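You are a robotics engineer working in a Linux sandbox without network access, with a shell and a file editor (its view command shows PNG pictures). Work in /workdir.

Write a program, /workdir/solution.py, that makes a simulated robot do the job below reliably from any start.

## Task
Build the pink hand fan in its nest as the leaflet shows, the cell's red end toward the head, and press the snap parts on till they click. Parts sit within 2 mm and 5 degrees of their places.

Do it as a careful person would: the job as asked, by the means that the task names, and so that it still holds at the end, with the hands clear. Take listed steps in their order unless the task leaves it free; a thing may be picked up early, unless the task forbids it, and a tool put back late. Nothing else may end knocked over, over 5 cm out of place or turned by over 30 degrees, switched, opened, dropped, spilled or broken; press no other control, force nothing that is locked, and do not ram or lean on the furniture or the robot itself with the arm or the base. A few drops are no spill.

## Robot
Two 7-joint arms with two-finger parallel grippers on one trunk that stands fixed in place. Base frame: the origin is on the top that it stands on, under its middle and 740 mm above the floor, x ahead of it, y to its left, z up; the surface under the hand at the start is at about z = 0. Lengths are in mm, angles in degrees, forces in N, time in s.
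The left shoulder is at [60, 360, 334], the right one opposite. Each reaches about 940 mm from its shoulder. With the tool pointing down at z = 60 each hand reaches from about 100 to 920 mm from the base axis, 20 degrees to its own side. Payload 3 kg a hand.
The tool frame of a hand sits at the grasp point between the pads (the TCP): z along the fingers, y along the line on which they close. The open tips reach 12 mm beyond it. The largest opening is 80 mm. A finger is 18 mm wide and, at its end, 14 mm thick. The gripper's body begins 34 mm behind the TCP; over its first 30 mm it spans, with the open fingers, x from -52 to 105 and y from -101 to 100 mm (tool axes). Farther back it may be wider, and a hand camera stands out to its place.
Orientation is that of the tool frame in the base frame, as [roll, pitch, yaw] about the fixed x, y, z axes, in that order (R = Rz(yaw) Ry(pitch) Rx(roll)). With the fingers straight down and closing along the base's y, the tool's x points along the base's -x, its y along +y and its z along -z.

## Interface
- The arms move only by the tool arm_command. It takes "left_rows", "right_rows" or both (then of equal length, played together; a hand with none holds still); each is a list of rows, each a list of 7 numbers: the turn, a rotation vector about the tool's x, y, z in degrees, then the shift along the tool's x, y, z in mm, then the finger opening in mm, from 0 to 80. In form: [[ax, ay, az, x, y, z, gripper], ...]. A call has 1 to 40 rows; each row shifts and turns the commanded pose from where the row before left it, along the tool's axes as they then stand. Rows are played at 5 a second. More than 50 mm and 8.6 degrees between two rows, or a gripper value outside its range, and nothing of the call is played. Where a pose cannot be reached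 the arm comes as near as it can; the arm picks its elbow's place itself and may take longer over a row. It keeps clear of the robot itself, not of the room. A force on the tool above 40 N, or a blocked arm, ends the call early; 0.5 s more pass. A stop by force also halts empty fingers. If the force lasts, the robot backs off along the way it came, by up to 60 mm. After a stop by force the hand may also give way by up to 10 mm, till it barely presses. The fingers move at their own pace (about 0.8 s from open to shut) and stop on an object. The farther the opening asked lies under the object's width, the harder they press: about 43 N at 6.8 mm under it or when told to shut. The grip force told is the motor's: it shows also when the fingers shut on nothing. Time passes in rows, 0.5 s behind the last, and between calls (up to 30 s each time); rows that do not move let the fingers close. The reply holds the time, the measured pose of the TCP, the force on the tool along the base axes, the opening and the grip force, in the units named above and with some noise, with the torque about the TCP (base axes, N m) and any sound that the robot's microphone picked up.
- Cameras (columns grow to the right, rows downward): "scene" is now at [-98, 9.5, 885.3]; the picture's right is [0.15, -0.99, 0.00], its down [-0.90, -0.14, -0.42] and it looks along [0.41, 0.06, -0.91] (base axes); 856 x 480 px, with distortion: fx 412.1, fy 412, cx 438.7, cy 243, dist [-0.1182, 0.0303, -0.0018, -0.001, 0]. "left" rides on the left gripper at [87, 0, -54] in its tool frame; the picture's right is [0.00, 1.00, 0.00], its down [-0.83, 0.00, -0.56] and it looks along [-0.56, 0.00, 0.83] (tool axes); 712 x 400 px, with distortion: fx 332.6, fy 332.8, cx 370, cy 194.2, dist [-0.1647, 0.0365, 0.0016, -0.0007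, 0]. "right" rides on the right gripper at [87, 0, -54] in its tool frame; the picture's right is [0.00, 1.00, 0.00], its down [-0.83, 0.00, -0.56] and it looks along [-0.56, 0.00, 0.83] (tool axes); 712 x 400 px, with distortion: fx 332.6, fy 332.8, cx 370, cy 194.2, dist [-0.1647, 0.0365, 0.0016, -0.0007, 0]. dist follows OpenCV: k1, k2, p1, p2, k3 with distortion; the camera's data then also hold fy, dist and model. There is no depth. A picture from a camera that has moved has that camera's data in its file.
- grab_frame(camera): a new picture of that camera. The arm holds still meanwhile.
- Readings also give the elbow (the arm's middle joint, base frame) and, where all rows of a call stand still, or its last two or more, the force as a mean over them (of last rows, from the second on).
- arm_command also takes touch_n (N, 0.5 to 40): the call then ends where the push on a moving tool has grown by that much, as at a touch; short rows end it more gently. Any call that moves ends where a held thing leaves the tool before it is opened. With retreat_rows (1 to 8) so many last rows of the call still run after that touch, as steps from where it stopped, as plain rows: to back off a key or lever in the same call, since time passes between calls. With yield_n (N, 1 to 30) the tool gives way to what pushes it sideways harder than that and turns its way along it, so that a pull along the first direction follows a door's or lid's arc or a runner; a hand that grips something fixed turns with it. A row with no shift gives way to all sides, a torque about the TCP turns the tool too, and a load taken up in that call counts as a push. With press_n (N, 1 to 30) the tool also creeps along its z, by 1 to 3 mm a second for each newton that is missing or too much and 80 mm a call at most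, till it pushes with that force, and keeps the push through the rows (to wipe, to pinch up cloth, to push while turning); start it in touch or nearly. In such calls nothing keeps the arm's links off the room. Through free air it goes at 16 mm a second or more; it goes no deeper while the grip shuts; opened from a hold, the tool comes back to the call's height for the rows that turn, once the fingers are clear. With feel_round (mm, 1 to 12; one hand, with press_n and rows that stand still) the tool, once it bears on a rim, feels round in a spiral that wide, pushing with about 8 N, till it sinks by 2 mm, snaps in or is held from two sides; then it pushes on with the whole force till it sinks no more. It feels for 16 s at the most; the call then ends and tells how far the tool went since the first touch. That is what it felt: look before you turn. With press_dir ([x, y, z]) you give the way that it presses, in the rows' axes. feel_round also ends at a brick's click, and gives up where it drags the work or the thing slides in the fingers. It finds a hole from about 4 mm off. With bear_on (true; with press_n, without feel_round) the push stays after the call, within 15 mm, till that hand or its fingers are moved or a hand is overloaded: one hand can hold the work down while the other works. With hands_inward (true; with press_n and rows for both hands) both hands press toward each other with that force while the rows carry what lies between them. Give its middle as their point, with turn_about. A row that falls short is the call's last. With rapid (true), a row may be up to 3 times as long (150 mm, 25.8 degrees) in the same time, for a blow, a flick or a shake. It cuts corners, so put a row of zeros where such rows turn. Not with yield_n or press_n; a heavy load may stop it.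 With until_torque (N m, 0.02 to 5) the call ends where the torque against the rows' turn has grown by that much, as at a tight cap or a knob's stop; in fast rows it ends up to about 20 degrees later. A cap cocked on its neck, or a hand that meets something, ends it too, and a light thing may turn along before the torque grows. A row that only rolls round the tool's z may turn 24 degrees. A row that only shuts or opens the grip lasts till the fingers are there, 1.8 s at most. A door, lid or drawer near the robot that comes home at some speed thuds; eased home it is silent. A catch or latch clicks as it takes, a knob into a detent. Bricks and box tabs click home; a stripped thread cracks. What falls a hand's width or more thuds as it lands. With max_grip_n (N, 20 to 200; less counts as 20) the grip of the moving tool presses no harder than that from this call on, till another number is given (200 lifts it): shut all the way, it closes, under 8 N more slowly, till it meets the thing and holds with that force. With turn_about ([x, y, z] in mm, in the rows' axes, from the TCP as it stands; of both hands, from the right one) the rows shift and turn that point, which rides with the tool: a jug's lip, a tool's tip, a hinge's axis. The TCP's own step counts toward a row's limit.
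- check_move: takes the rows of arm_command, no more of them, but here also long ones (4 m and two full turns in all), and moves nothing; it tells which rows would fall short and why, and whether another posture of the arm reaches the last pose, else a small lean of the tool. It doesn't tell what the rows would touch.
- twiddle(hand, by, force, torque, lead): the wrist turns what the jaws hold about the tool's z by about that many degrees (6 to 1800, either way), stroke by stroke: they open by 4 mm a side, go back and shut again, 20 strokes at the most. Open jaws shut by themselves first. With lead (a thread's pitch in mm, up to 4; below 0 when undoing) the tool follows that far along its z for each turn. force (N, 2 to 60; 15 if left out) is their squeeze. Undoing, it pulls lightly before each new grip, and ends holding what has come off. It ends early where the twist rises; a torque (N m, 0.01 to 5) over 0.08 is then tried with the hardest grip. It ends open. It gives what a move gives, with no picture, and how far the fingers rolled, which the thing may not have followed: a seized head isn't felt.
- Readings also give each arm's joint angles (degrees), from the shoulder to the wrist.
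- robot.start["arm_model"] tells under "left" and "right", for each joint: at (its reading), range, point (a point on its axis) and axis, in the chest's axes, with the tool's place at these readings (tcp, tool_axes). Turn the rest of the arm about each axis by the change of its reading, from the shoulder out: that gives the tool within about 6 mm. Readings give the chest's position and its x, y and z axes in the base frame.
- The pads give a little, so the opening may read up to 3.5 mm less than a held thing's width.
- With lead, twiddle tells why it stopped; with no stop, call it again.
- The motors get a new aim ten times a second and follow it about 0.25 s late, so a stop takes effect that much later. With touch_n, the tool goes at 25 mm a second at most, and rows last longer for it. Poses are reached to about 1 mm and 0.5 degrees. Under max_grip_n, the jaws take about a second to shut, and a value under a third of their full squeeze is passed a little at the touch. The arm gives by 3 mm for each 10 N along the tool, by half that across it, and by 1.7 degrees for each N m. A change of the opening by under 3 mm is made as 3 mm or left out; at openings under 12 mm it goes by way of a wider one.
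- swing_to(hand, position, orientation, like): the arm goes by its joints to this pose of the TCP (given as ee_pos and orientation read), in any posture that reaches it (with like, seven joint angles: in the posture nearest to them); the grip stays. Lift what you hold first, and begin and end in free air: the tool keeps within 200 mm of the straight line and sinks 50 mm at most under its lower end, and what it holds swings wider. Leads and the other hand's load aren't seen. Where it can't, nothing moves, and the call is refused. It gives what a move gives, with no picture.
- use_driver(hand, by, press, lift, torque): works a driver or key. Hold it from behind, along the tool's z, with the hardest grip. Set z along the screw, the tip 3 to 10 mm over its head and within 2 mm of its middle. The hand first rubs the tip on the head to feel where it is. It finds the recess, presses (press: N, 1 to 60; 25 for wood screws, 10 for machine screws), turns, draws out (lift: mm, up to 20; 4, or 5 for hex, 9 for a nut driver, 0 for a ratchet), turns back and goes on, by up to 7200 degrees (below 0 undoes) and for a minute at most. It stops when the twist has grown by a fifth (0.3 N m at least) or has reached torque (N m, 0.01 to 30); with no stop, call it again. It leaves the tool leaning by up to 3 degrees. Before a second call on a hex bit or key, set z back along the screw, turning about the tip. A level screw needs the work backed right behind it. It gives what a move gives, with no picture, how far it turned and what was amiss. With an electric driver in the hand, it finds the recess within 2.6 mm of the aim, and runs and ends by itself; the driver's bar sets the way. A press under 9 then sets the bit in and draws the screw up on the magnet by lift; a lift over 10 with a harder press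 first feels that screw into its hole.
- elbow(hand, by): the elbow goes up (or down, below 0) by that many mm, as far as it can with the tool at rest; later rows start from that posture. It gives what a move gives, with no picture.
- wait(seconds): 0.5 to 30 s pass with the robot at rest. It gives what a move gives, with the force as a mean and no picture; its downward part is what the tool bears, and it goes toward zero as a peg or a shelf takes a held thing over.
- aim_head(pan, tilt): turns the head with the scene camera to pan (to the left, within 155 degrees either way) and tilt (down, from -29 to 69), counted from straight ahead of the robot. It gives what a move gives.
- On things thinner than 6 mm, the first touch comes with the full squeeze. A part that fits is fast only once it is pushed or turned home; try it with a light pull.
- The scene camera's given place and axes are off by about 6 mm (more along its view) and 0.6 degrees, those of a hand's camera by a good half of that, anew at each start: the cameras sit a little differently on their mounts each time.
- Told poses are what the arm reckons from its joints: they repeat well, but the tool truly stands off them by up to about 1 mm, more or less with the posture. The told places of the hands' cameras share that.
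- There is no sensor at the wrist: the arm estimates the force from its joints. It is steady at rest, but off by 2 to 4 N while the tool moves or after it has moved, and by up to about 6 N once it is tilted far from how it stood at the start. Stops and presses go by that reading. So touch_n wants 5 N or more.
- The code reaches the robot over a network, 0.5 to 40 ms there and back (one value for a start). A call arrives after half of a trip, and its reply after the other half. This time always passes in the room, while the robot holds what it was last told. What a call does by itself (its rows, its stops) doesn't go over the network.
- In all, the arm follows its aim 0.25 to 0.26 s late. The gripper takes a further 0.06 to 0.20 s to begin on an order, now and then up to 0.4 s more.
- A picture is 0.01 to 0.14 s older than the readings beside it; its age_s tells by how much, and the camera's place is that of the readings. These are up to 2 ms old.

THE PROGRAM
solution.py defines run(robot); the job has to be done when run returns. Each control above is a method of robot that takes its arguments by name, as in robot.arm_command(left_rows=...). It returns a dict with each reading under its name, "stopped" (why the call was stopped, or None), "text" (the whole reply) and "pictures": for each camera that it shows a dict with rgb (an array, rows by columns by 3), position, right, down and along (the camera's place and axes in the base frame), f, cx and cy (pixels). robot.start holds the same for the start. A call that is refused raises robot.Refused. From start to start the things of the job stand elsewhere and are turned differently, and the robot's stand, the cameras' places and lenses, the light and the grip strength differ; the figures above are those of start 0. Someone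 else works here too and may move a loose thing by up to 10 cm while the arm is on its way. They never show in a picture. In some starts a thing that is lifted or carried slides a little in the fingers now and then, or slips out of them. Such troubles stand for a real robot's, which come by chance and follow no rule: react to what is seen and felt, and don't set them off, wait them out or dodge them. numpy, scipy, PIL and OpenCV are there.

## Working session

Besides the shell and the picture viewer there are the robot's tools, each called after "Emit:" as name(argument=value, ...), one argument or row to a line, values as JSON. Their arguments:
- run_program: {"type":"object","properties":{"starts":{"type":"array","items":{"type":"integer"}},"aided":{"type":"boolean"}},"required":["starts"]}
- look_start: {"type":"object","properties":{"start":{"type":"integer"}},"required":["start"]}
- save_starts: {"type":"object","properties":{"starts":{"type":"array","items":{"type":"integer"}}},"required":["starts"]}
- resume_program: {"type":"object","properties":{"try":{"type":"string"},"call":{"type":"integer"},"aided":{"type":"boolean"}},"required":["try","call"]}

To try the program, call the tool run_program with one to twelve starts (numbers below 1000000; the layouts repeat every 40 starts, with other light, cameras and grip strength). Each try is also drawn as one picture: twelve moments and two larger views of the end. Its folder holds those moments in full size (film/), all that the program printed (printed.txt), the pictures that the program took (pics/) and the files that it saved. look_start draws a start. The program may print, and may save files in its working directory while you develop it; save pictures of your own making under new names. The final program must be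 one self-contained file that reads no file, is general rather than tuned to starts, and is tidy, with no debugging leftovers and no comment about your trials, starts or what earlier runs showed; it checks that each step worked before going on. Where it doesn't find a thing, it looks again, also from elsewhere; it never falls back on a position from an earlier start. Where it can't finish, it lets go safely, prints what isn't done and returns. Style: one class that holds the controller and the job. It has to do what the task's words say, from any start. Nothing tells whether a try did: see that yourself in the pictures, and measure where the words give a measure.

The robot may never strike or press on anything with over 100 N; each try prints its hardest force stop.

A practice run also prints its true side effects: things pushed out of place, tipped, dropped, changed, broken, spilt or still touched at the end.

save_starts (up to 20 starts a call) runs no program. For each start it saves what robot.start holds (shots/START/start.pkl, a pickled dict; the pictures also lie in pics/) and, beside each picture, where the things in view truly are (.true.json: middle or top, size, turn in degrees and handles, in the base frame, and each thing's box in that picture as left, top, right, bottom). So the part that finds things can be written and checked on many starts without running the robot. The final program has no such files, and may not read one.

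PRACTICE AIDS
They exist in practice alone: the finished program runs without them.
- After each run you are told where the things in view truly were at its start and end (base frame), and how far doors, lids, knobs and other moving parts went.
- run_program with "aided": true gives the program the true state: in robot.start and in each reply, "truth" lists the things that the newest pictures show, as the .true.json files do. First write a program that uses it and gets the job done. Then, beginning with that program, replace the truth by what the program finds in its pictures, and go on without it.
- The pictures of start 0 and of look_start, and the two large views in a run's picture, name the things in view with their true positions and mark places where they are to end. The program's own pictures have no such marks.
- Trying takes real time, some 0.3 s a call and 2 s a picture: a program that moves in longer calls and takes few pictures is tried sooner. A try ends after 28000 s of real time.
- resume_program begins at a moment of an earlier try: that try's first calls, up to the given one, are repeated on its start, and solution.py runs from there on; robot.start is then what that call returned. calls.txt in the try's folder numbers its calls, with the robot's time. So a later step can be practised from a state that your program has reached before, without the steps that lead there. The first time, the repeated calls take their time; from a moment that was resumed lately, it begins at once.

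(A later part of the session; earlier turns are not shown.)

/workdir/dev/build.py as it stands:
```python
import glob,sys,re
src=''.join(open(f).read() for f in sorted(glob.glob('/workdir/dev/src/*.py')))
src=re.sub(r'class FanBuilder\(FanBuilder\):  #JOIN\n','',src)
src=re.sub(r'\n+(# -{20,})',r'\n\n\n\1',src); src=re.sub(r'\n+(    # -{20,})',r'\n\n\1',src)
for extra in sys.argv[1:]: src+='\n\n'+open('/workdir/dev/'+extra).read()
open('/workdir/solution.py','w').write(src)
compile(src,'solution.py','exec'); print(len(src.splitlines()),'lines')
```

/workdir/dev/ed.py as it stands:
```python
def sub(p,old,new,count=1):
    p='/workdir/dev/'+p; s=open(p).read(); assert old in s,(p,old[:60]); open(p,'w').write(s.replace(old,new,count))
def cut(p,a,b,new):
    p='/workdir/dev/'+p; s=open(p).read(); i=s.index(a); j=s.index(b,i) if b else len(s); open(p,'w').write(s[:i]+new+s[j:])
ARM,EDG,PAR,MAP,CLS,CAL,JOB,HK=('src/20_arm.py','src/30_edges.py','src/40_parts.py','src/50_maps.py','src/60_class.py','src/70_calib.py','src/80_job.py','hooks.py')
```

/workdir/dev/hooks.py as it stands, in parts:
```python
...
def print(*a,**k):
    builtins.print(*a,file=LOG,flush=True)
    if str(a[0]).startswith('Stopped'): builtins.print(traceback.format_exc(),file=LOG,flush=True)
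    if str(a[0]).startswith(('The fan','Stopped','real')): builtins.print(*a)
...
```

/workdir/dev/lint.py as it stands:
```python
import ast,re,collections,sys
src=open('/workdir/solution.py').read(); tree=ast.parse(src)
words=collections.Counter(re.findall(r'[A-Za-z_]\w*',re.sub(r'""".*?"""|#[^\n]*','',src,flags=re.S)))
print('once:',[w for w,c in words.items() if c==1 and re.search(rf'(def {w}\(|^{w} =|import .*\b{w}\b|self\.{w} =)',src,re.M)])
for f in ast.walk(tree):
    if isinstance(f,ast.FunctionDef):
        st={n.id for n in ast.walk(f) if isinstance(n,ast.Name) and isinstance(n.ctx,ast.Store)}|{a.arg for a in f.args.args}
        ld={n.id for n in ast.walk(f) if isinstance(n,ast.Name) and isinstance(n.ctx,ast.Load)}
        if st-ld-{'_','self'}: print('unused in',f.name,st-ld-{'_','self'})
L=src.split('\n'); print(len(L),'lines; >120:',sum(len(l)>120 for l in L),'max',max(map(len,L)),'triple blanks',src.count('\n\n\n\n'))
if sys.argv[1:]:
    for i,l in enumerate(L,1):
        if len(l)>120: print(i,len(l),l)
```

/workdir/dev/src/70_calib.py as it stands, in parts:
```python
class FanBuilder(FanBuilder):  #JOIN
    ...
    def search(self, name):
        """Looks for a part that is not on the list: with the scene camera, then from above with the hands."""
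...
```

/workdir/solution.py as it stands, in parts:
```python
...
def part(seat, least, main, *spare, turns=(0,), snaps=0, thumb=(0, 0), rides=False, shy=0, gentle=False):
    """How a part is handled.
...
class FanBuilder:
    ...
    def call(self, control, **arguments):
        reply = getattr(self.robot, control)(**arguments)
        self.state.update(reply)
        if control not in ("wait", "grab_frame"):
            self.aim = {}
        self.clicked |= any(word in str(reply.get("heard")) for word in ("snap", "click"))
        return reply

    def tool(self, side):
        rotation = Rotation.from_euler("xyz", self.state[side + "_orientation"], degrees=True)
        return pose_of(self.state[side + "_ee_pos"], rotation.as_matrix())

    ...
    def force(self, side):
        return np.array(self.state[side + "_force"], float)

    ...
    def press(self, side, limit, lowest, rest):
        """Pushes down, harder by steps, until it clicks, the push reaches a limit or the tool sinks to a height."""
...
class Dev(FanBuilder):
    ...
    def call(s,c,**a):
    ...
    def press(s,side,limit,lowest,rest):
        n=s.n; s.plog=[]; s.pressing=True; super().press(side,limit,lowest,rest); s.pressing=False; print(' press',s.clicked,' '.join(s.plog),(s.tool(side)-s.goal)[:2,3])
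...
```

```bash
cd /workdir && grep -n "    def " dev/src/80_job.py && ls
```

```text
4:    def seat_plan(self, side, name, in_hand):
13:    def plain_grips(self, name):
21:    def leaning_grips(self, name):
44:    def sweeps(self, name):
57:    def righting_grips(self, name):
84:    def clear_grips(self, name, grips):
103:    def is_barred(self, side, tool):
108:    def choose_grip(self, name, for_seat, leaning=True):
139:    def hover_over(self, name, for_seat):
169:    def stands_over(self, grip):
174:    def note_loose(self):
180:    def note_slip(self):
185:    def holds(self):
195:    def reach(self, grip):
201:    def pinch(self, name, grip):
212:    def take(self, name, grip):
235:    def measure_grip(self, grip, view):
240:        def poses_for(numbers):
251:    def follow_slide(self, view):
265:    def lower(self, side, goal, overshoot, shy=np.eye(4)):
273:    def let_go(self, side, slack=9):
279:    def is_handy(self, name, places):
287:    def free_spots(self):
323:    def put_aside(self):
341:    def fit_fan(self, view):
355:    def press(self, side, limit, lowest, rest):
364:    def seat(self, yaw, feel):
388:    def insert(self):
417:    def move_aside(self, name, only_if_askew=False):
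429:    def clear_the_way(self):
441:    def culprits(self, name):
449:    def install(self, name):
470:    def build(self):
487:    def stand_clear(self):
dev
keep
pics
runs
shots
solution.py
start0
```

```bash
cd /workdir && python - <<'E'
import re
s=open('dev/src/80_job.py').read()
for n in ('press','seat','insert','lower'):
    m=re.search(r'\n    def %s\(.*?(?=\n    def |\Z)'%n,s,re.S)
    print(m.group(0) if m else 'none '+n)
E
```

```text
    def press(self, side, limit, lowest, rest):
        """Pushes down, harder by steps, until it clicks, the push reaches a limit or the tool sinks to a height."""
        for _ in range(16):
            self.call("arm_command", **{side + "_rows": [[0, 0, 0, 0, 0, 1.2, self.opening[side]]]})
            if self.clicked or self.force(side)[2] - rest > limit or self.tool(side)[2, 3] < lowest:
                break
        slack = max(0.0, self.force(side)[2] - rest) / 3.2
        self.call("arm_command", **{side + "_rows": [[0, 0, 0, 0, 0, -slack, self.opening[side]]]})


    def seat(self, yaw, feel):
        """Measures the held part and its seat from above and lowers the one into the other.

        Returns the tool's pose for the seated part, or None with the hand raised again.
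        """
        side, name, part = self.held.side, self.held.name, PARTS[self.held.name]
        above, view = self.tool(side), self.snap(side)
        if not (self.holds() and self.held.firm and self.follow_slide(view)):
            return None
        view.covers = view.covers + posed(inv(self.mount[side]) @ self.held.pose, MODELS[name])
        fan = self.fit_fan(view)
        goal = fan @ part.seat @ shift(yaw=yaw) @ inv(self.held.pose)
        if not self.can_glide(side, goal):
            return None
        height = self.lower(side, goal, 0 if part.gentle else 3, shift(*-part.shy * fan[:3, 0]))
        if feel and part.snaps + 2 < height < part.snaps + 10 and self.holds():
            self.call("arm_command", **{side + "_rows": [[0] * 7] * 3}, press_n=8, feel_round=3)
            height = self.tool(side)[2, 3] - goal[2, 3]
        if height < part.snaps + 2 and self.holds() and self.held.firm:
            return goal
        self.glide(side, shift(z=20) @ self.tool(side), 5)
        self.glide(side, above, 10)
        return None


    def insert(self):
        """Brings the held part to its seat, presses it home and lets go of it. Tells whether that worked."""
        side, name, part = self.held.side, self.held.name, PARTS[self.held.name]
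        _, posture, yaw = self.seat_plan(side, name, self.held.pose)
        if posture is None or not self.travel(side, posture):
            return False
        self.clicked, rest, goal = False, self.force(side)[2], None
        for feel in (False, False, True):
            if goal is None and self.holds() and self.held.firm:
                goal = self.seat(yaw, feel)
        if goal is None:
            return False
        seated = goal @ self.held.pose
        if not part.gentle:
            self.press(side, 28 if part.snaps else 15, goal[2, 3] - 1.5, rest)
        self.let_go(side)
        if part.snaps and not self.clicked:
            top = pose_of(placed(seated, (0, 0, part.thumb[0] + TIP)), goal[:3, :3])
            self.set_fingers(side, part.thumb[1])
            self.lower(side, top, 1)
            self.press(side, 33, top[2, 3] - 3, rest)
            proud = self.tool(side)[2, 3] - top[2, 3]
            self.glide(side, shift(z=HOVER) @ goal, 12)
            if not self.clicked and abs(proud) > 1:
                self.places[name] = shift(z=max(proud, 0)) @ seated
                return False
        self.built.append(name)
        return True


    def lower(self, side, goal, overshoot, shy=np.eye(4)):
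        """Lowers the hand toward a pose and a little beyond until it touches; returns how far above the pose it is."""
        self.glide(side, shy @ shift(z=35) @ goal)
        for pose, step in ((shy @ shift(z=21), 4), (shift(z=17), 2), (shift(z=11), 3), (shift(z=-overshoot), 1.5)):
            if not self.glide(side, pose @ goal, step, touch_n=7):
                break
        return self.tool(side)[2, 3] - goal[2, 3]
```

```bash
cd /workdir; ls runs | tail -5; ls runs/*050* | head -20; d=$(ls -d runs/*050*/*1064* | head -1); echo $d; ls $d; grep -n -i "force" $d/printed.txt | head -20; sed -n 1,60p dev/hooks.py
```

```text
050_start292
050_start294
050_start297
050_start299
050_start44
runs/050_start1009:
calls.txt
film
film.png
log.txt
pics
printed.txt
shots.pkl
solution.py

runs/050_start1053:
calls.txt
film
film.png
log.txt
pics
printed.txt
shots.pkl
solution.py


dev
keep
pics
runs
shots
solution.py
start0
import pickle,time,traceback
np.set_printoptions(suppress=True,linewidth=200,precision=2)
def six(T): return np.r_[T[:3,3],turn_vector(T)]
TN={'fan back shell':'back shell','small fan motor':'motor','motor clamp ring':'clamp ring','six-bladed rotor':'rotor','front guard':'front guard','guard badge':'badge','rechargeable cell':'cell','switch board':'switch board','handle shell':'handle shell','push button':'push button','hand fan leaflet':'leaflet','cell rest':'cell rest'}
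import builtins
LOG=open('log.txt','w')
def print(*a,**k):
    builtins.print(*a,file=LOG,flush=True)
    if str(a[0]).startswith('Stopped'): builtins.print(traceback.format_exc(),file=LOG,flush=True)
    if str(a[0]).startswith(('The fan','Stopped','real')): builtins.print(*a)
FOLLOW=[]; follow0=follow
def follow(*a):
    r=follow0(*a); FOLLOW.append(r.max()); return r
class Dev(FanBuilder):
    def __init__(s,robot):
        super().__init__(robot); s.shots=[]; s.truth={}; s.note(robot.start); s.tag=''; s.n=0; s.pressing=False; s.log=None
    def note(s,r):
        for t in r.get('truth') or []: s.truth[TN.get(t['name'],t['name'])]=t
    def call(s,c,**a):
        try: r=super().call(c,**a)
        except s.robot.Refused as e:
            print('  REFUSED',c,a.get('hand'),np.round(a.get('position',0)),np.round(s.joints(a['hand'])).astype(int).tolist() if 'hand' in a else '',np.round(a.get('like',0)).astype(int).tolist(),str(e)[:30]); raise
        s.note(r); s.n+=1
        if c=='swing_to' and (r['stopped'] or np.abs(s.joints(a['hand'])-a['like']).max()>8): print('  swing',a['hand'],np.round(a['position']),np.round(a['like']),np.round(s.joints(a['hand'])-a['like']),r['stopped'])
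        if s.pressing and c=='arm_command': side=[k for k in SIDES if k+'_rows' in a][0]; s.plog.append('%.1f/%.0f'%((s.tool(side)-s.goal)[2,3],s.force(side)[2]))
        if r.get('heard') and not s.pressing: print('  HEARD',r['heard'],s.n)
        if r.get('stopped') and 'as much as was asked' not in r['stopped']: print('  STOP',s.n,c,r['stopped'][:200])
        if 'feel_round' in a: print('  FEEL',r['stopped'])
        return r
    def snap(s,cam):
        v=super().snap(cam); d=dict(vars(v)); d['rgb']=np.clip(v.rgb,0,255).astype('u1'); d['tag']=s.tag; d['mount']=s.mount[cam]
        if cam in SIDES: d['tool']=s.tool(cam); d['w']=s.state[cam+'_grip_width']
        d.update(truth=dict(s.truth),nest=s.nest,fan=s.fan,built=list(s.built),places=dict(s.places),held=s.held and {k:v for k,v in vars(s.held).items() if k!='view'},time=s.state['time'],flat=np.packbits(s.flat),room=[solid(b.corners) for b in s.room],leaflet=s.leaflet,nest_for=dict(s.nest_for),joints={k:s.joints(k) for k in SIDES}); s.shots.append(d); return v
    def route(s,side,goal,refused):
        t=time.process_time(); p=super().route(side,goal,refused); t=time.process_time()-t
        if p is None or len(p)>2 or t>1: print('  route',side,np.round(tool_at(side,goal)[:3,3]),None if p is None else len(p),len(refused),round(t,1))
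        return p
    def calibrate(s,side):
        s.tag='nest'; super().calibrate(side); print('calib',side,six(s.mount[side]),six(s.nest_for[side])[[0,1,5]] if side in s.nest_for else None,s.gains[side],s.state['time'])
    def survey(s):
        s.tag='scene'; super().survey(); print('survey',s.n,' '.join(f'{n.split()[-1]}({p[0,3]:.0f},{p[1,3]:.0f})' for n,p in s.places.items()))
    def search(s,n):
        print(' search',n); r=super().search(n); print(' search ->',r); return r
    def install(s,n): print('=====',n,s.n,s.state['time']); super().install(n)
    def hover_over(s,n,f):
        s.tag='hover '+n; return super().hover_over(n,f)
    def choose_grip(s,n,f,leaning=True):
        t=time.process_time(); g=super().choose_grip(n,f,leaning)
        if not leaning: print(' handy?',n,np.round(s.places[n][:2,3]),round(yaw_of(s.places[n])),g and (g.side,round(g.cost),g.direct)); return g
        print(' grip',n,None if g is None else (g.side,round(g.cost),'direct' if g.direct else 'aside',g.opening,round(yaw_of(g.tool@DOWN)),round(tilt_of(g.tool@DOWN)),'drawn' if g.drawn is not None else '','blind' if g.blind else '',g.sweep or '',np.round(g.posture).astype(int).tolist()),round(time.process_time()-t,1)); return g
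    def fit_part(s,v,n,g):
        f=super().fit_part(v,n,g); print(' fit',n,six(f.pose)[:3],round(yaw_of(f.pose)),'tilt',round(tilt_of(f.pose)),round(f.share,2),f.count); return f
    def examine(s,v,n):
        r=super().examine(v,n)
        t=s.truth.get(n)
        if not r or n in s.slipped: print(' sure' if r else ' unsure',n,n in s.places and six(s.places[n])[:3],len(s.shots)-1,t and (t['centre'],t['tilt']))
        return r
    def note_slip(s):
        print(' SLIP',s.held.name,(s.tool(s.held.side)@s.held.pose)[:3,3].round(),s.n,len(s.shots)); super().note_slip()
    def reach(s,g):ls: cannot access 'runs/*050*/*1064*': No such file or directory
grep: /printed.txt: No such file or directory
```

```bash
cd /workdir && sed -n 60,120p dev/hooks.py; for s in 1064 1009; do echo == $s; grep -n -B8 -A4 "STOP" runs/050_start$s/log.txt | cut -c1-260; done; echo; grep -h "STOP" runs/04[0-9]_*/log.txt runs/050_*/log.txt | cut -c1-150 | sort | uniq -c | sort -rn | head -30
```

```text
    def reach(s,g):
        r=super().reach(g)
        if not r: print(' reach False',(s.tool(g.side)-g.tool)[:3,3],s.force(g.side),list(s.places))
        return r
    def fit_toppled(s,v,n,g):
        f=super().fit_toppled(v,n,g)
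        if f: print(' toppled',n,six(f.pose)[:3],'tilt',round(tilt_of(f.pose)),round(f.share,2),f.count)
        return f
    def take(s,n,g):
        r=super().take(n,g); print(' take',r,s.n,s.state[g.side+'_grip_width'],s.state[g.side+'_finger_force']); return r
    def measure_grip(s,g,v):
        s.shots[-1]['tag']='gripped '+s.held.name; was=s.held.pose; super().measure_grip(g,v); print(' gripped',six(s.held.pose@inv(was))[[0,1,2,5]],s.rel())
    def rel(s):
        t=s.truth.get(s.held.name)
        return t and ('TRUE',placed(inv(s.tool(s.held.side)),t['centre']).round(1).tolist(),t['tilt'],round(wrapped(t['yaw']+90-yaw_of(s.tool(s.held.side)@DOWN),180)))
    def glide(s,side,goal,step=20.0,**o):
        r=super().glide(side,goal,step,**o)
        if s.log is not None: s.log.append((s.tool(side)-goal)[:3,3].round(1).tolist())
        return r
    def follow_slide(s,v):
        r=super().follow_slide(v); print(' slide',r,six(s.held.pose@inv(s.held.gripped))[[0,2,4]],np.round(FOLLOW[-4:],2),s.rel()); return r
    def fit_fan(s,v):
        p=super().fit_fan(v); print(' fan',six(inv(s.nest_for[v.camera])@p@inv(s.fan))[[0,1,2,5]],six(s.fan)[[0,1,5]]); return p
    def lower(s,side,goal,*o):
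        s.log=[]; h=super().lower(side,goal,*o); s.goal=goal; print(' lower',round(h,1),s.log[-3:],s.force(side),s.n); s.log=None; return h
    def press(s,side,limit,lowest,rest):
        n=s.n; s.plog=[]; s.pressing=True; super().press(side,limit,lowest,rest); s.pressing=False; print(' press',s.clicked,' '.join(s.plog),(s.tool(side)-s.goal)[:2,3])
    def insert(s):
        s.tag='over '+s.held.name; n=s.held.name; side=s.held.side; r=super().insert()
        if r and n=='push button': s.tag='final'; s.snap(side)
        t=s.truth.get(n); print(' insert',r,t and (t['centre'],t['foot_top_z'],t['yaw'],t['tilt'])); return r
    def move_aside(s,n,**k): print('--- move aside',n,k); return super().move_aside(n,**k)
    def put_aside(s):
        n=s.held.name; s.tag='aside '+n; r=super().put_aside(); print(' aside',n,r,six(s.places[n])[[0,1,5]] if n in s.places else None); return r
def run(robot):
    x=Dev(robot); t=time.time()
    try: x.build()
    finally: pickle.dump(x.shots,open('shots.pkl','wb')); print('real',round(time.time()-t),'cpu',round(time.process_time()))
== 1064
31- grip motor ('left', 80, 'direct', 39, -80, 0, '', '', '', [78, 20, 0, 139, 0, 21, -3]) 0.9
32- fit motor [ 166.21 -115.81    0.  ] 0 tilt 0 0.97 154
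33- grip motor ('left', 18, 'direct', 39, -80, 0, '', '', '', [78, 20, -1, 139, 1, 21, -3]) 0.6
34- gripped [ 0.    0.09  0.   -0.  ] ('TRUE', [0.1, 0.1, 6.1], 0, -84)
35- take True 116 22.8 29.8
36- slide True [ 0. -0. -0.] [0.62 0.62 0.62 0.62] ('TRUE', [-0.4, 0.1, 6.9], 0, -84)
37- fan [ 0.29  0.04  0.21 -0.05] [-0.86  0.37  0.05]
38- lower -0.8 [[0.0, -0.0, 0.4], [0.0, 0.1, -0.4], [0.0, 0.5, 2.2]] [-1.1 -0.8  2.2] 124
39:  STOP 128 arm_command stopped in row 1 (left hand): the force on the tool passed its limit at 65 N (the readings are from after the stop); the commanded pose is now the measured one
40- press False -0.8/6 -1.0/8 -1.0/11 -0.9/2 -1.0/4 -1.0/6 -1.0/9 -1.0/15 -1.0/17 -1.0/4 [0.51 0.06]
41- insert True ([413.0, 131.0, 25.0], [13.0, 38.0], -173.0, 0)
42-===== clamp ring 136 196.8
43- grip clamp ring ('right', 503, 'aside', 49, 80, 22, '', '', '', [82, 21, 0, 134, 1, 47, 1]) 1.4
== 1009
26- grip motor ('right', 26, 'direct', 39, -40, 0, '', '', '', [12, 7, -2, 163, 1, 11, 49]) 1.0
27- fit motor [ 411.92 -298.68   -0.  ] 0 tilt 0 0.96 151
28- grip motor ('right', 24, 'direct', 39, -40, 0, '', '', '', [12, 7, -2, 163, 1, 11, 49]) 0.6
29- gripped [-0.01  0.    0.19 -0.  ] ('TRUE', [-0.2, -0.6, 5.8], 0, 28)
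30- take True 94 22.8 30.5
31- slide True [0. 0. 0.] [0.73 0.73 0.73 0.73] ('TRUE', [-0.4, -0.2, 6.1], 0, 28)
32- fan [ 0.03  0.06  0.13 -0.04] [0.06 0.23 0.03]
33- lower -0.7 [[-0.5, 0.4, 0.1], [0.0, 0.4, 0.6], [0.5, 1.1, 2.3]] [-1.   0.4  0.8] 102
34:  STOP 103 arm_command stopped in row 1 (right hand): the force on the tool passed its limit at 40 N (the readings are from after the stop); the commanded pose is now the measured one
35- press False -0.6/2 -0.6/4 -0.6/7 -0.7/10 -0.7/12 -0.7/18 -0.6/3 [0.61 1.18]
36- insert True ([413.0, 31.0, 25.0], [13.0, 38.0], 119.0, 0)
37-===== clamp ring 111 159.1
38- grip clamp ring ('right', 16, 'direct', 49, -60, 0, '', '', '', [38, 18, -1, 144, 1, 18, 97]) 0.6

      2   STOP 296 arm_command stopped in row 3 (right hand): the held thing left the tool; the commanded pose is now the measured one
      1   STOP 79 arm_command stopped in row 3 (right hand): the held thing left the tool; the commanded pose is now the measured one
      1   STOP 75 arm_command stopped in row 1 (left hand): the held thing left the tool; the commanded pose is now the measured one
      1   STOP 74 swing_to stopped (right hand): the held thing left the tool; the commanded pose is now the measured one
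      1   STOP 57 arm_command stopped in row 10 (right hand): the force on the tool passed its limit at 40 N (the readings are from after the stop); the comma
      1   STOP 455 arm_command stopped in row 4 (right hand): the held thing left the tool; the commanded pose is now the measured one
      1   STOP 449 swing_to stopped (left hand): the held thing left the tool; the commanded pose is now the measured one
      1   STOP 443 swing_to stopped (left hand): the held thing left the tool; the commanded pose is now the measured one
      1   STOP 418 arm_command stopped in row 3 (left hand): the held thing left the tool; the commanded pose is now the measured one
      1   STOP 395 swing_to stopped (right hand): the held thing left the tool; the commanded pose is now the measured one
      1   STOP 392 swing_to stopped (right hand): the held thing left the tool; the commanded pose is now the measured one
      1   STOP 389 swing_to stopped (right hand): the held thing left the tool; the commanded pose is now the measured one
      1   STOP 379 swing_to stopped (right hand): the held thing left the tool; the commanded pose is now the measured one
      1   STOP 376 swing_to stopped (left hand): the arm was blocked (arm near the robot's body); the commanded pose is now the measured one
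      1   STOP 350 arm_command stopped in row 4 (left hand): the held thing left the tool; the commanded pose is now the measured one
      1   STOP 346 arm_command stopped in row 1 (right hand): the held thing left the tool; the commanded pose is now the measured one
      1   STOP 332 swing_to stopped (left hand): the held thing left the tool; the commanded pose is now the measured one
      1   STOP 331 arm_command stopped in row 4 (right hand): the held thing left the tool; the commanded pose is now the measured one
      1   STOP 328 swing_to stopped (right hand): the held thing left the tool; the commanded pose is now the measured one
      1   STOP 320 arm_command stopped in row 3 (left hand): the held thing left the tool; the commanded pose is now the measured one
      1   STOP 319 swing_to stopped (right hand): the held thing left the tool; the commanded pose is now the measured one
      1   STOP 314 swing_to stopped (left hand): the held thing left the tool; the commanded pose is now the measured one
      1   STOP 290 arm_command stopped in row 3 (right hand): the held thing left the tool; the commanded pose is now the measured one
      1   STOP 272 arm_command stopped in row 3 (left hand): the arm was blocked (arm near the robot's body); the commanded pose is now the measured one
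      1   STOP 271 arm_command stopped in row 1 (right hand): the force on the tool passed its limit at 53 N (the readings are from after the stop); the comma
      1   STOP 264 arm_command stopped in row 5 (left hand): the arm was blocked (arm near the robot's body); the commanded pose is now the measured one
      1   STOP 262 arm_command stopped in row 6 (left hand): the arm was blocked (arm near the robot's body); the commanded pose is now the measured one
      1   STOP 260 swing_to stopped (left hand): the arm was blocked (arm near the robot's body); the commanded pose is now the measured one
      1   STOP 256 swing_to stopped (left hand): the arm was blocked (arm near the robot's body); the commanded pose is now the measured one
      1   STOP 255 swing_to stopped (right hand): the held thing left the tool; the commanded pose is now the measured one
```

```bash
cd /workdir && python - <<'E'
import glob,re
rows=[]
for f in sorted(glob.glob('runs/0[345]*_start*/log.txt')):
    L=open(f).read().split('\n'); cur=None
    for i,l in enumerate(L):
        if l.startswith('====='): cur=l[6:].rsplit(' ',2)[0]
        if 'passed its limit' in l:
            print(f[5:-8],cur,re.search(r'at (\d+) N',l).group(1),'|',L[i-1][:70],'|',L[i+1][:100])
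E
grep -n "Part(" -A1 dev/src/40_parts.py | head -60
```

```text
032_start212 motor 40 |  fan [ 0.11 -0.14  0.06 -0.06] [-0.57 -0.3   0.11] |  lower -0.8 [[-0.5, 0.6, 0.0], [-0.5, 0.6, 0.7], [-0.3, -0.0, 2.2]] [-0.6 -0.4 -1.2] 106
033_start224 clamp ring 40 |  press True 1.9/3 1.9/5 1.8/8 1.7/12 1.7/14 1.6/16 0.7/19 0.7/7 [-0.45 |  insert True ([413.0, 131.0, 24.0], [19.0, 29.0], 127.0, 0)
034_start240 clamp ring 40 |  handy? clamp ring [ 413. -145.] 0 ('right', 27, np.True_) |  lower 2.1 [[-0.2, 0.2, -0.4], [-0.5, -0.2, 0.4], [0.0, -0.0, 10.1]] [ 0.3  1.4 -0.6] 678
034_start249 motor 40 |  grip switch board ('left', 147, 'aside', 21, 4, 0, '', '', '', [70, 2 |  take False 738 21.3 0.1
034_start252 motor 40 |  fan [ 0.14  0.29  0.18 -0.02] [-0.03 -0.76 -0.13] |  lower -0.9 [[-0.2, -0.1, -0.2], [-0.1, 0.0, -0.4], [-0.7, 0.0, 2.1]] [ 1.1 -1.8 -1.5] 623
034_start252 clamp ring 40 |  handy? clamp ring [ 488. -445.] 0 ('right', 20, np.True_) |  lower 2.4 [[-0.6, -0.4, -0.0], [-0.3, -0.4, -0.0], [0.4, -0.0, 10.4]] [ 1.5  1.3 -0.7] 795
034_start256 None 40 |  handy? badge [ 463. -395.] 0 ('right', 19, np.True_) |  lower 0.1 [[0.3, -0.0, 0.1], [0.2, 0.2, 0.3], [0.2, 0.3, 8.1]] [-1.1 -1.6 -0.2] 177
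035_start249 None 40 |  handy? clamp ring [ 463. -145.] 0 ('right', 220, False) |  lower 0.1 [[-0.4, -0.4, -0.0], [-0.2, 0.6, 0.6], [0.3, 0.6, 8.1]] [-1.3 -0.4  0.4] 135
036_start264 motor 40 |  fan [-0.05  0.02  0.14 -0.07] [-0.37  0.33  0.05] |  lower -1.0 [[-0.4, 0.1, 0.1], [-0.4, 0.1, 0.3], [0.4, -0.5, 2.0]] [-1.8  0.3  1.2] 123
036_start275 motor 40 |  lower -0.5 [[0.0, -0.0, -0.3], [-0.2, -0.2, 0.8], [-0.1, 0.6, 2.5]] [ |  press False -0.5/8 -0.5/9 -0.5/12 -0.4/2 -0.4/3 -0.4/6 -0.4/9 -0.4/14 -0.4/16 -0.4/4 [0.32 0.86]
037_start284 handle shell 49 |  handy? handle shell [214. 180.] 45 ('right', 52, np.True_) |   STOP 382 swing_to stopped (right hand): the force on the tool passed its limit at 49 N (the readin
037_start284 handle shell 49 |   swing right [248.  30.  72.] [ 60.  13.   4. 150.  -2.  16.  66.] [- |  handy? handle shell [239. 180.] 0 ('right', 47, np.True_)
038_start284 rotor 45 |  lower 0.9 [[-0.3, 0.4, -0.3], [-0.2, -0.1, 0.3], [0.6, -0.4, 3.9]] [0 |  press True 0.8/2 0.8/1 0.5/8 0.5/12 0.4/18 0.4/20 -0.4/0 -0.3/-0 [ 0.66 -0.52]
038_start297 None 57 |  grip switch board ('right', 193, 'aside', 21, -161, 0, '', '', '', [7 |  take True 92 4.3 40.3
038_start299 rotor 43 |  lower 0.8 [[0.6, -0.1, -0.1], [0.1, -0.2, 0.0], [-0.0, 0.0, 3.8]] [ 0 |  press True 0.7/2 0.7/5 0.6/10 0.5/16 0.2/15 0.1/18 0.1/20 0.0/23 -0.4/3 0.2/1 [0.59 0.75]
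042_start1048 rotor 43 |  lower 0.8 [[0.9, -0.1, 0.6], [0.2, 0.2, -0.3], [-0.1, -0.2, 3.8]] [-0 |  press True 0.8/3 0.8/6 0.5/7 0.7/10 0.6/14 0.3/16 -0.3/-1 -0.3/-0 [ 0.42 -0.05]
042_start1053 rotor 40 |  lower 1.1 [[0.2, -0.0, 0.8], [-0.0, -0.2, 0.1], [-0.0, -0.2, 4.1]] [1 |  press True 1.0/5 0.9/10 1.3/10 1.2/6 1.0/16 0.9/19 0.0/2 0.3/2 [0.19 0.29]
043_start1066 motor 40 |  fan [-0.13  0.27  0.31 -0.05] [ 0.08 -0.67 -0.2 ] |  lower -0.3 [[-0.3, -0.5, 0.0], [-0.2, 0.3, -0.2], [0.2, 0.5, 2.7]] [1.1 1.3 2.5] 138
043_start1070 motor 40 |  fan [ 0.24  0.29  0.   -0.05] [-0.38  0.55  0.1 ] |  lower -0.4 [[0.4, 0.6, 0.0], [0.3, 0.4, 0.3], [0.5, -0.0, 2.6]] [ 0.2 -0.3  1.3] 172
043_start1074 clamp ring 40 |  lower 1.0 [[0.2, -0.2, 0.7], [0.2, 0.5, -0.3], [0.1, -0.0, 4.0]] [-2. |   STOP 154 arm_command stopped in row 1 (left hand): the force on the tool passed its limit at 40 N 
043_start1074 clamp ring 40 |   STOP 153 arm_command stopped in row 1 (left hand): the force on the  |  press True 1.0/1 0.9/4 0.9/6 0.8/11 0.8/13 0.7/16 0.5/-1 0.4/0 [ 0.36 -0.53]
047_start1022 motor 40 |  fan [ 0.06  0.02  0.12 -0.01] [-0.5   0.41  0.14] |  lower -0.9 [[-0.2, 0.3, -0.2], [0.0, 0.4, 0.2], [0.6, 0.3, 2.1]] [1.2 0.3 1.1] 111
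047_start1054 rotor 53 |  lower 1.0 [[0.3, 0.1, 0.3], [0.3, 0.0, 0.1], [0.4, 0.4, 4.0]] [-1.1   |  press True 0.9/2 0.8/7 0.8/8 0.8/11 0.8/13 0.5/15 0.5/18 0.3/20 -0.4/0 -0.3/-1 [0.46 0.52]
047_start264 rotor 40 |  lower 1.0 [[-0.0, 0.7, -0.0], [-0.2, 0.4, 0.1], [0.5, 0.1, 4.0]] [-1. |  press True 1.0/3 1.0/5 0.9/8 0.9/11 0.8/13 0.8/16 0.8/18 0.7/20 0.7/22 -0.5/3 0.5/1 [0.19 0.54]
047_start53 rotor 41 |  lower 0.6 [[-0.1, 0.2, 0.1], [-0.1, 0.3, -0.0], [0.3, 0.3, 3.6]] [0.6 |  press True 0.5/4 0.5/7 0.6/9 0.5/12 0.4/16 0.6/18 0.5/18 -0.4/1 -0.4/-0 [0.91 1.72]
048_start2032 None 40 |  handy? badge [ 413. -221.] 0 ('right', 18, np.True_) |  lower 0.6 [[0.2, 0.7, 0.1], [0.4, 0.6, -0.6], [-0.1, 0.5, 8.6]] [-0.6 -1.4  0.6] 57
048_start3034 rotor 40 |  lower 0.9 [[-0.1, 0.3, -0.4], [-0.1, 0.4, 0.1], [-0.4, 0.1, 3.9]] [ 0 |  press True 0.6/4 0.6/6 0.5/9 0.5/11 0.4/16 0.2/19 0.2/21 -0.3/2 0.3/-0 [0.22 0.1 ]
050_start1009 motor 40 |  lower -0.7 [[-0.5, 0.4, 0.1], [0.0, 0.4, 0.6], [0.5, 1.1, 2.3]] [-1.  |  press False -0.6/2 -0.6/4 -0.6/7 -0.7/10 -0.7/12 -0.7/18 -0.6/3 [0.61 1.18]
050_start1064 motor 65 |  lower -0.8 [[0.0, -0.0, 0.4], [0.0, 0.1, -0.4], [0.0, 0.5, 2.2]] [-1. |  press False -0.8/6 -1.0/8 -1.0/11 -0.9/2 -1.0/4 -1.0/6 -1.0/9 -1.0/15 -1.0/17 -1.0/4 [0.51 0.06]
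```

```bash
cd /workdir && grep -n "snaps\|gentle" dev/src/*.py | cut -c1-190; python - <<'E'
import glob,re,collections
import numpy as np
D=collections.defaultdict(list)
for f in sorted(glob.glob('runs/04*_start*/log.txt')+glob.glob('runs/05*_start*/log.txt')):
    L=open(f).read().split('\n'); cur=None; h=None
    for i,l in enumerate(L):
        if l.startswith('====='): cur=l[6:].rsplit(' ',2)[0]
        if l.startswith(' lower'): h=float(l.split()[1])
        if l.startswith(' press') and h is not None:
            v=[tuple(map(float,x.split('/'))) for x in l.split() if '/' in x]
            D[cur].append((h,min(a for a,b in v),max(b for a,b in v),'True' in l,f[5:-8])); h=None
for k,v in D.items():
    a=np.array([x[:4] for x in v],float)
    print(k,len(v),'h',np.percentile(a[:,0],[0,5,50,95,100]).round(1),'sunk',np.percentile(a[:,0]-a[:,1],[0,5,50,95,100]).round(1),'F',np.percentile(a[:,2],[0,50,100]).round(),'click',a[:,3].mean().round(2))
for k in ('motor','back shell','cell'):
    print(k,[x for x in D[k] if x[0]-x[1]>0.6 or x[0]>0.3][:12])
E
```

```text
dev/src/00_head.py:5:the fingers, lowers it into its seat by feel and, where it snaps, presses until the click is heard. A part that
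dev/src/40_parts.py:146:def part(seat, least, main, *spare, turns=(0,), snaps=0, thumb=(0, 0), rides=False, shy=0, gentle=False):
dev/src/40_parts.py:152:    snaps: how far it stands proud of its seat before it clicks in, if it does.
dev/src/40_parts.py:155:    gentle: whether it is let go without a push, which could wedge the switch board on its pegs.
dev/src/40_parts.py:158:                           round=len(turns) > 1, snaps=snaps, thumb=thumb, rides=rides, shy=shy, gentle=gentle)
dev/src/40_parts.py:168:                       turns=ANY, snaps=1.5, thumb=(10, 14)),
dev/src/40_parts.py:169:    "rotor": part((0, 20), 0.55, hold(25, 8.3, 14, yaws=ANY), turns=range(0, 360, 60), snaps=1.5, thumb=(14, 0)),
dev/src/40_parts.py:170:    "front guard": part((0, 14), 0.53, hold(28, 24.8, 32, yaws=ANY), turns=ANY, snaps=1.5, thumb=(32, 0)),
dev/src/40_parts.py:172:                  turns=ANY, snaps=1.5, thumb=(10, 0)),
dev/src/40_parts.py:175:                 *(hold(65, tips, 18, yaws=LENGTHWISE) for tips in (3, 11.5)), snaps=5.2, thumb=(18, 0), rides=True),
dev/src/40_parts.py:177:                         hold(6, 10.5, 18.8, yaws=ANY), rides=True, gentle=True),
dev/src/40_parts.py:180:                         snaps=1.5, thumb=(17, 0), shy=2.5, gentle=True),
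dev/src/40_parts.py:182:                        turns=ACROSS, snaps=1.5, thumb=(9, 0)),
dev/src/80_job.py:378:        height = self.lower(side, goal, 0 if part.gentle else 3, shift(*-part.shy * fan[:3, 0]))
dev/src/80_job.py:379:        if feel and part.snaps + 2 < height < part.snaps + 10 and self.holds():
dev/src/80_job.py:382:        if height < part.snaps + 2 and self.holds() and self.held.firm:
dev/src/80_job.py:401:        if not part.gentle:
dev/src/80_job.py:402:            self.press(side, 28 if part.snaps else 15, goal[2, 3] - 1.5, rest)
dev/src/80_job.py:404:        if part.snaps and not self.clicked:
back shell 82 h [-1.7 -0.3 -0.   0.4  1.1] sunk [0.  0.1 0.3 0.5 0.7] F [ 4. 17. 32.] click 0.0
motor 82 h [-1.1 -0.9 -0.5 -0.1  1.1] sunk [-0.2  0.   0.1  0.3  0.4] F [11. 16. 19.] click 0.0
clamp ring 81 h [0.6 0.9 1.2 1.6 2.2] sunk [0.2 1.  1.3 1.5 1.8] F [ 0. 18. 25.] click 1.0
rotor 81 h [0.4 0.6 0.9 1.2 1.4] sunk [1.  1.1 1.4 1.9 2. ] F [14. 22. 27.] click 1.0
front guard 81 h [0.5 0.9 1.2 1.5 2.1] sunk [0.8 1.  1.3 1.6 1.7] F [ 7. 20. 24.] click 1.0
badge 81 h [0.7 1.  1.3 1.8 2.3] sunk [0.9 1.  1.3 1.6 1.9] F [13. 20. 28.] click 1.0
cell 80 h [0.2 4.4 5.6 6.4 6.7] sunk [0.  3.6 5.2 6.3 6.8] F [ 2.  8. 15.] click 1.0
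switch board 21 h [-0.7 -0.5 -0.2  0.1  2. ] sunk [0.  0.  0.  0.1 0.1] F [13. 16. 19.] click 0.0
handle shell 80 h [0.3 1.  1.5 2.1 2.2] sunk [0.8 1.1 1.4 1.7 1.8] F [12. 18. 23.] click 1.0
push button 80 h [-1.  -0.3  0.8  1.2  1.5] sunk [0.  0.  1.2 1.4 1.6] F [ 1.  9. 18.] click 1.0
motor [(0.5, 0.5, 16.0, False, '048_start1054'), (1.1, 1.3, 15.0, False, '049_start249')]
back shell [(0.2, -0.5, 16.0, False, '041_start1006'), (0.4, 0.2, 24.0, False, '042_start1053'), (0.4, -0.3, 16.0, False, '047_start1022'), (1.1, 0.8, 16.0, False, '049_start243'), (0.9, 0.6, 16.0, False, '049_start256'), (-1.7, -2.4, 4.0, False, '050_start1073'), (0.4, 0.0, 17.0, False, '050_start292'), (0.4, 0.1, 16.0, False, '050_start299')]
cell [(6.1, 0.0, 9.0, True, '041_start1000'), (5.5, -0.4, 8.0, True, '041_start1002'), (5.0, -0.2, 7.0, True, '041_start1003'), (6.0, 0.8, 13.0, True, '041_start1006'), (5.5, 1.0, 3.0, True, '041_start1009'), (5.4, 0.2, 8.0, True, '041_start1010'), (4.7, 1.4, 6.0, True, '041_start1018'), (5.3, 0.8, 7.0, True, '041_start1020'), (5.8, 1.2, 8.0, True, '041_start1023'), (5.5, 1.3, 8.0, True, '041_start1036'), (5.3, 0.7, 8.0, True, '042_start1018'), (5.4, 0.5, 8.0, True, '042_start1021')]
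```

```bash
cd /workdir && cat > /tmp/e.py <<'E'
from ed import *
sub(JOB,'''            self.call("arm_command", **{side + "_rows": [[0, 0, 0, 0, 0, 1.2, self.opening[side]]]})
            if self.clicked or self.force(side)[2] - rest > limit or self.tool(side)[2, 3] < lowest:
                break
''','''            if self.clicked or self.force(side)[2] - rest > limit or self.tool(side)[2, 3] < lowest:
                break
            self.call("arm_command", **{side + "_rows": [[0, 0, 0, 0, 0, 1.2, self.opening[side]]]})
''')
sub(JOB,'''        if not part.gentle:
            self.press(side, 28 if part.snaps else 15, goal[2, 3] - 1.5, rest)
''','''        if not part.gentle:
            limit, lowest = (28, -1.5) if part.snaps else (15, 0.3)
            self.press(side, limit, goal[2, 3] + lowest, rest)
''')
E
dev/ee; python dev/build.py; python dev/lint.py all; wc -l solution.py; cp -r dev/src keep/src_051; grep -n "print(\|open(\|pickle\|truth" solution.py | cut -c1-160; sed -n 1,30p solution.py
```

```text
1871 lines
once: ['__init__', 'run']
1872 lines; >120: 0 max 120 triple blanks 0
1871 solution.py
1022:        print(f"The {side} arm was stopped on its way: {reason}")
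1549:        print(f"The fingers have lost the {self.held.name}.")
1851:            print("The fan is built.")
1853:            print(f"Stopped: {trouble}. Not fitted: {', '.join(name for name in PARTS if name not in self.built)}.")
"""Builds the pink hand fan in its nest.

The scene camera finds the nest and the parts by their colours, and each hand's camera is calibrated on the nest.
Part by part, in the leaflet's order, a hand then measures the part from close by, takes it, measures it again in
the fingers, lowers it into its seat by feel and, where it snaps, presses until the click is heard. A part that
has been moved, has slipped or lies awkwardly is sought again, set down on a free spot and taken anew.

Lengths are in mm, angles in degrees, forces in N. A pose is a 4 x 4 matrix.
"""
from contextlib import suppress
from itertools import chain, islice, product
from types import SimpleNamespace

import cv2
import numpy as np
from numpy.linalg import inv, norm
from scipy.ndimage import gaussian_filter1d
from scipy.sparse.csgraph import dijkstra
from scipy.spatial import ConvexHull
from scipy.spatial.distance import cdist
from scipy.spatial.transform import Rotation


# ---------------------------------------------------------------- geometry

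def spin(axis, angle):
    """Rotation matrices about the x (0), y (1) or z (2) axis for an array of angles."""
    angle = np.radians(angle)
    i, j = (axis + 1) % 3, (axis + 2) % 3
    matrix = np.zeros(np.shape(angle) + (3, 3))
```

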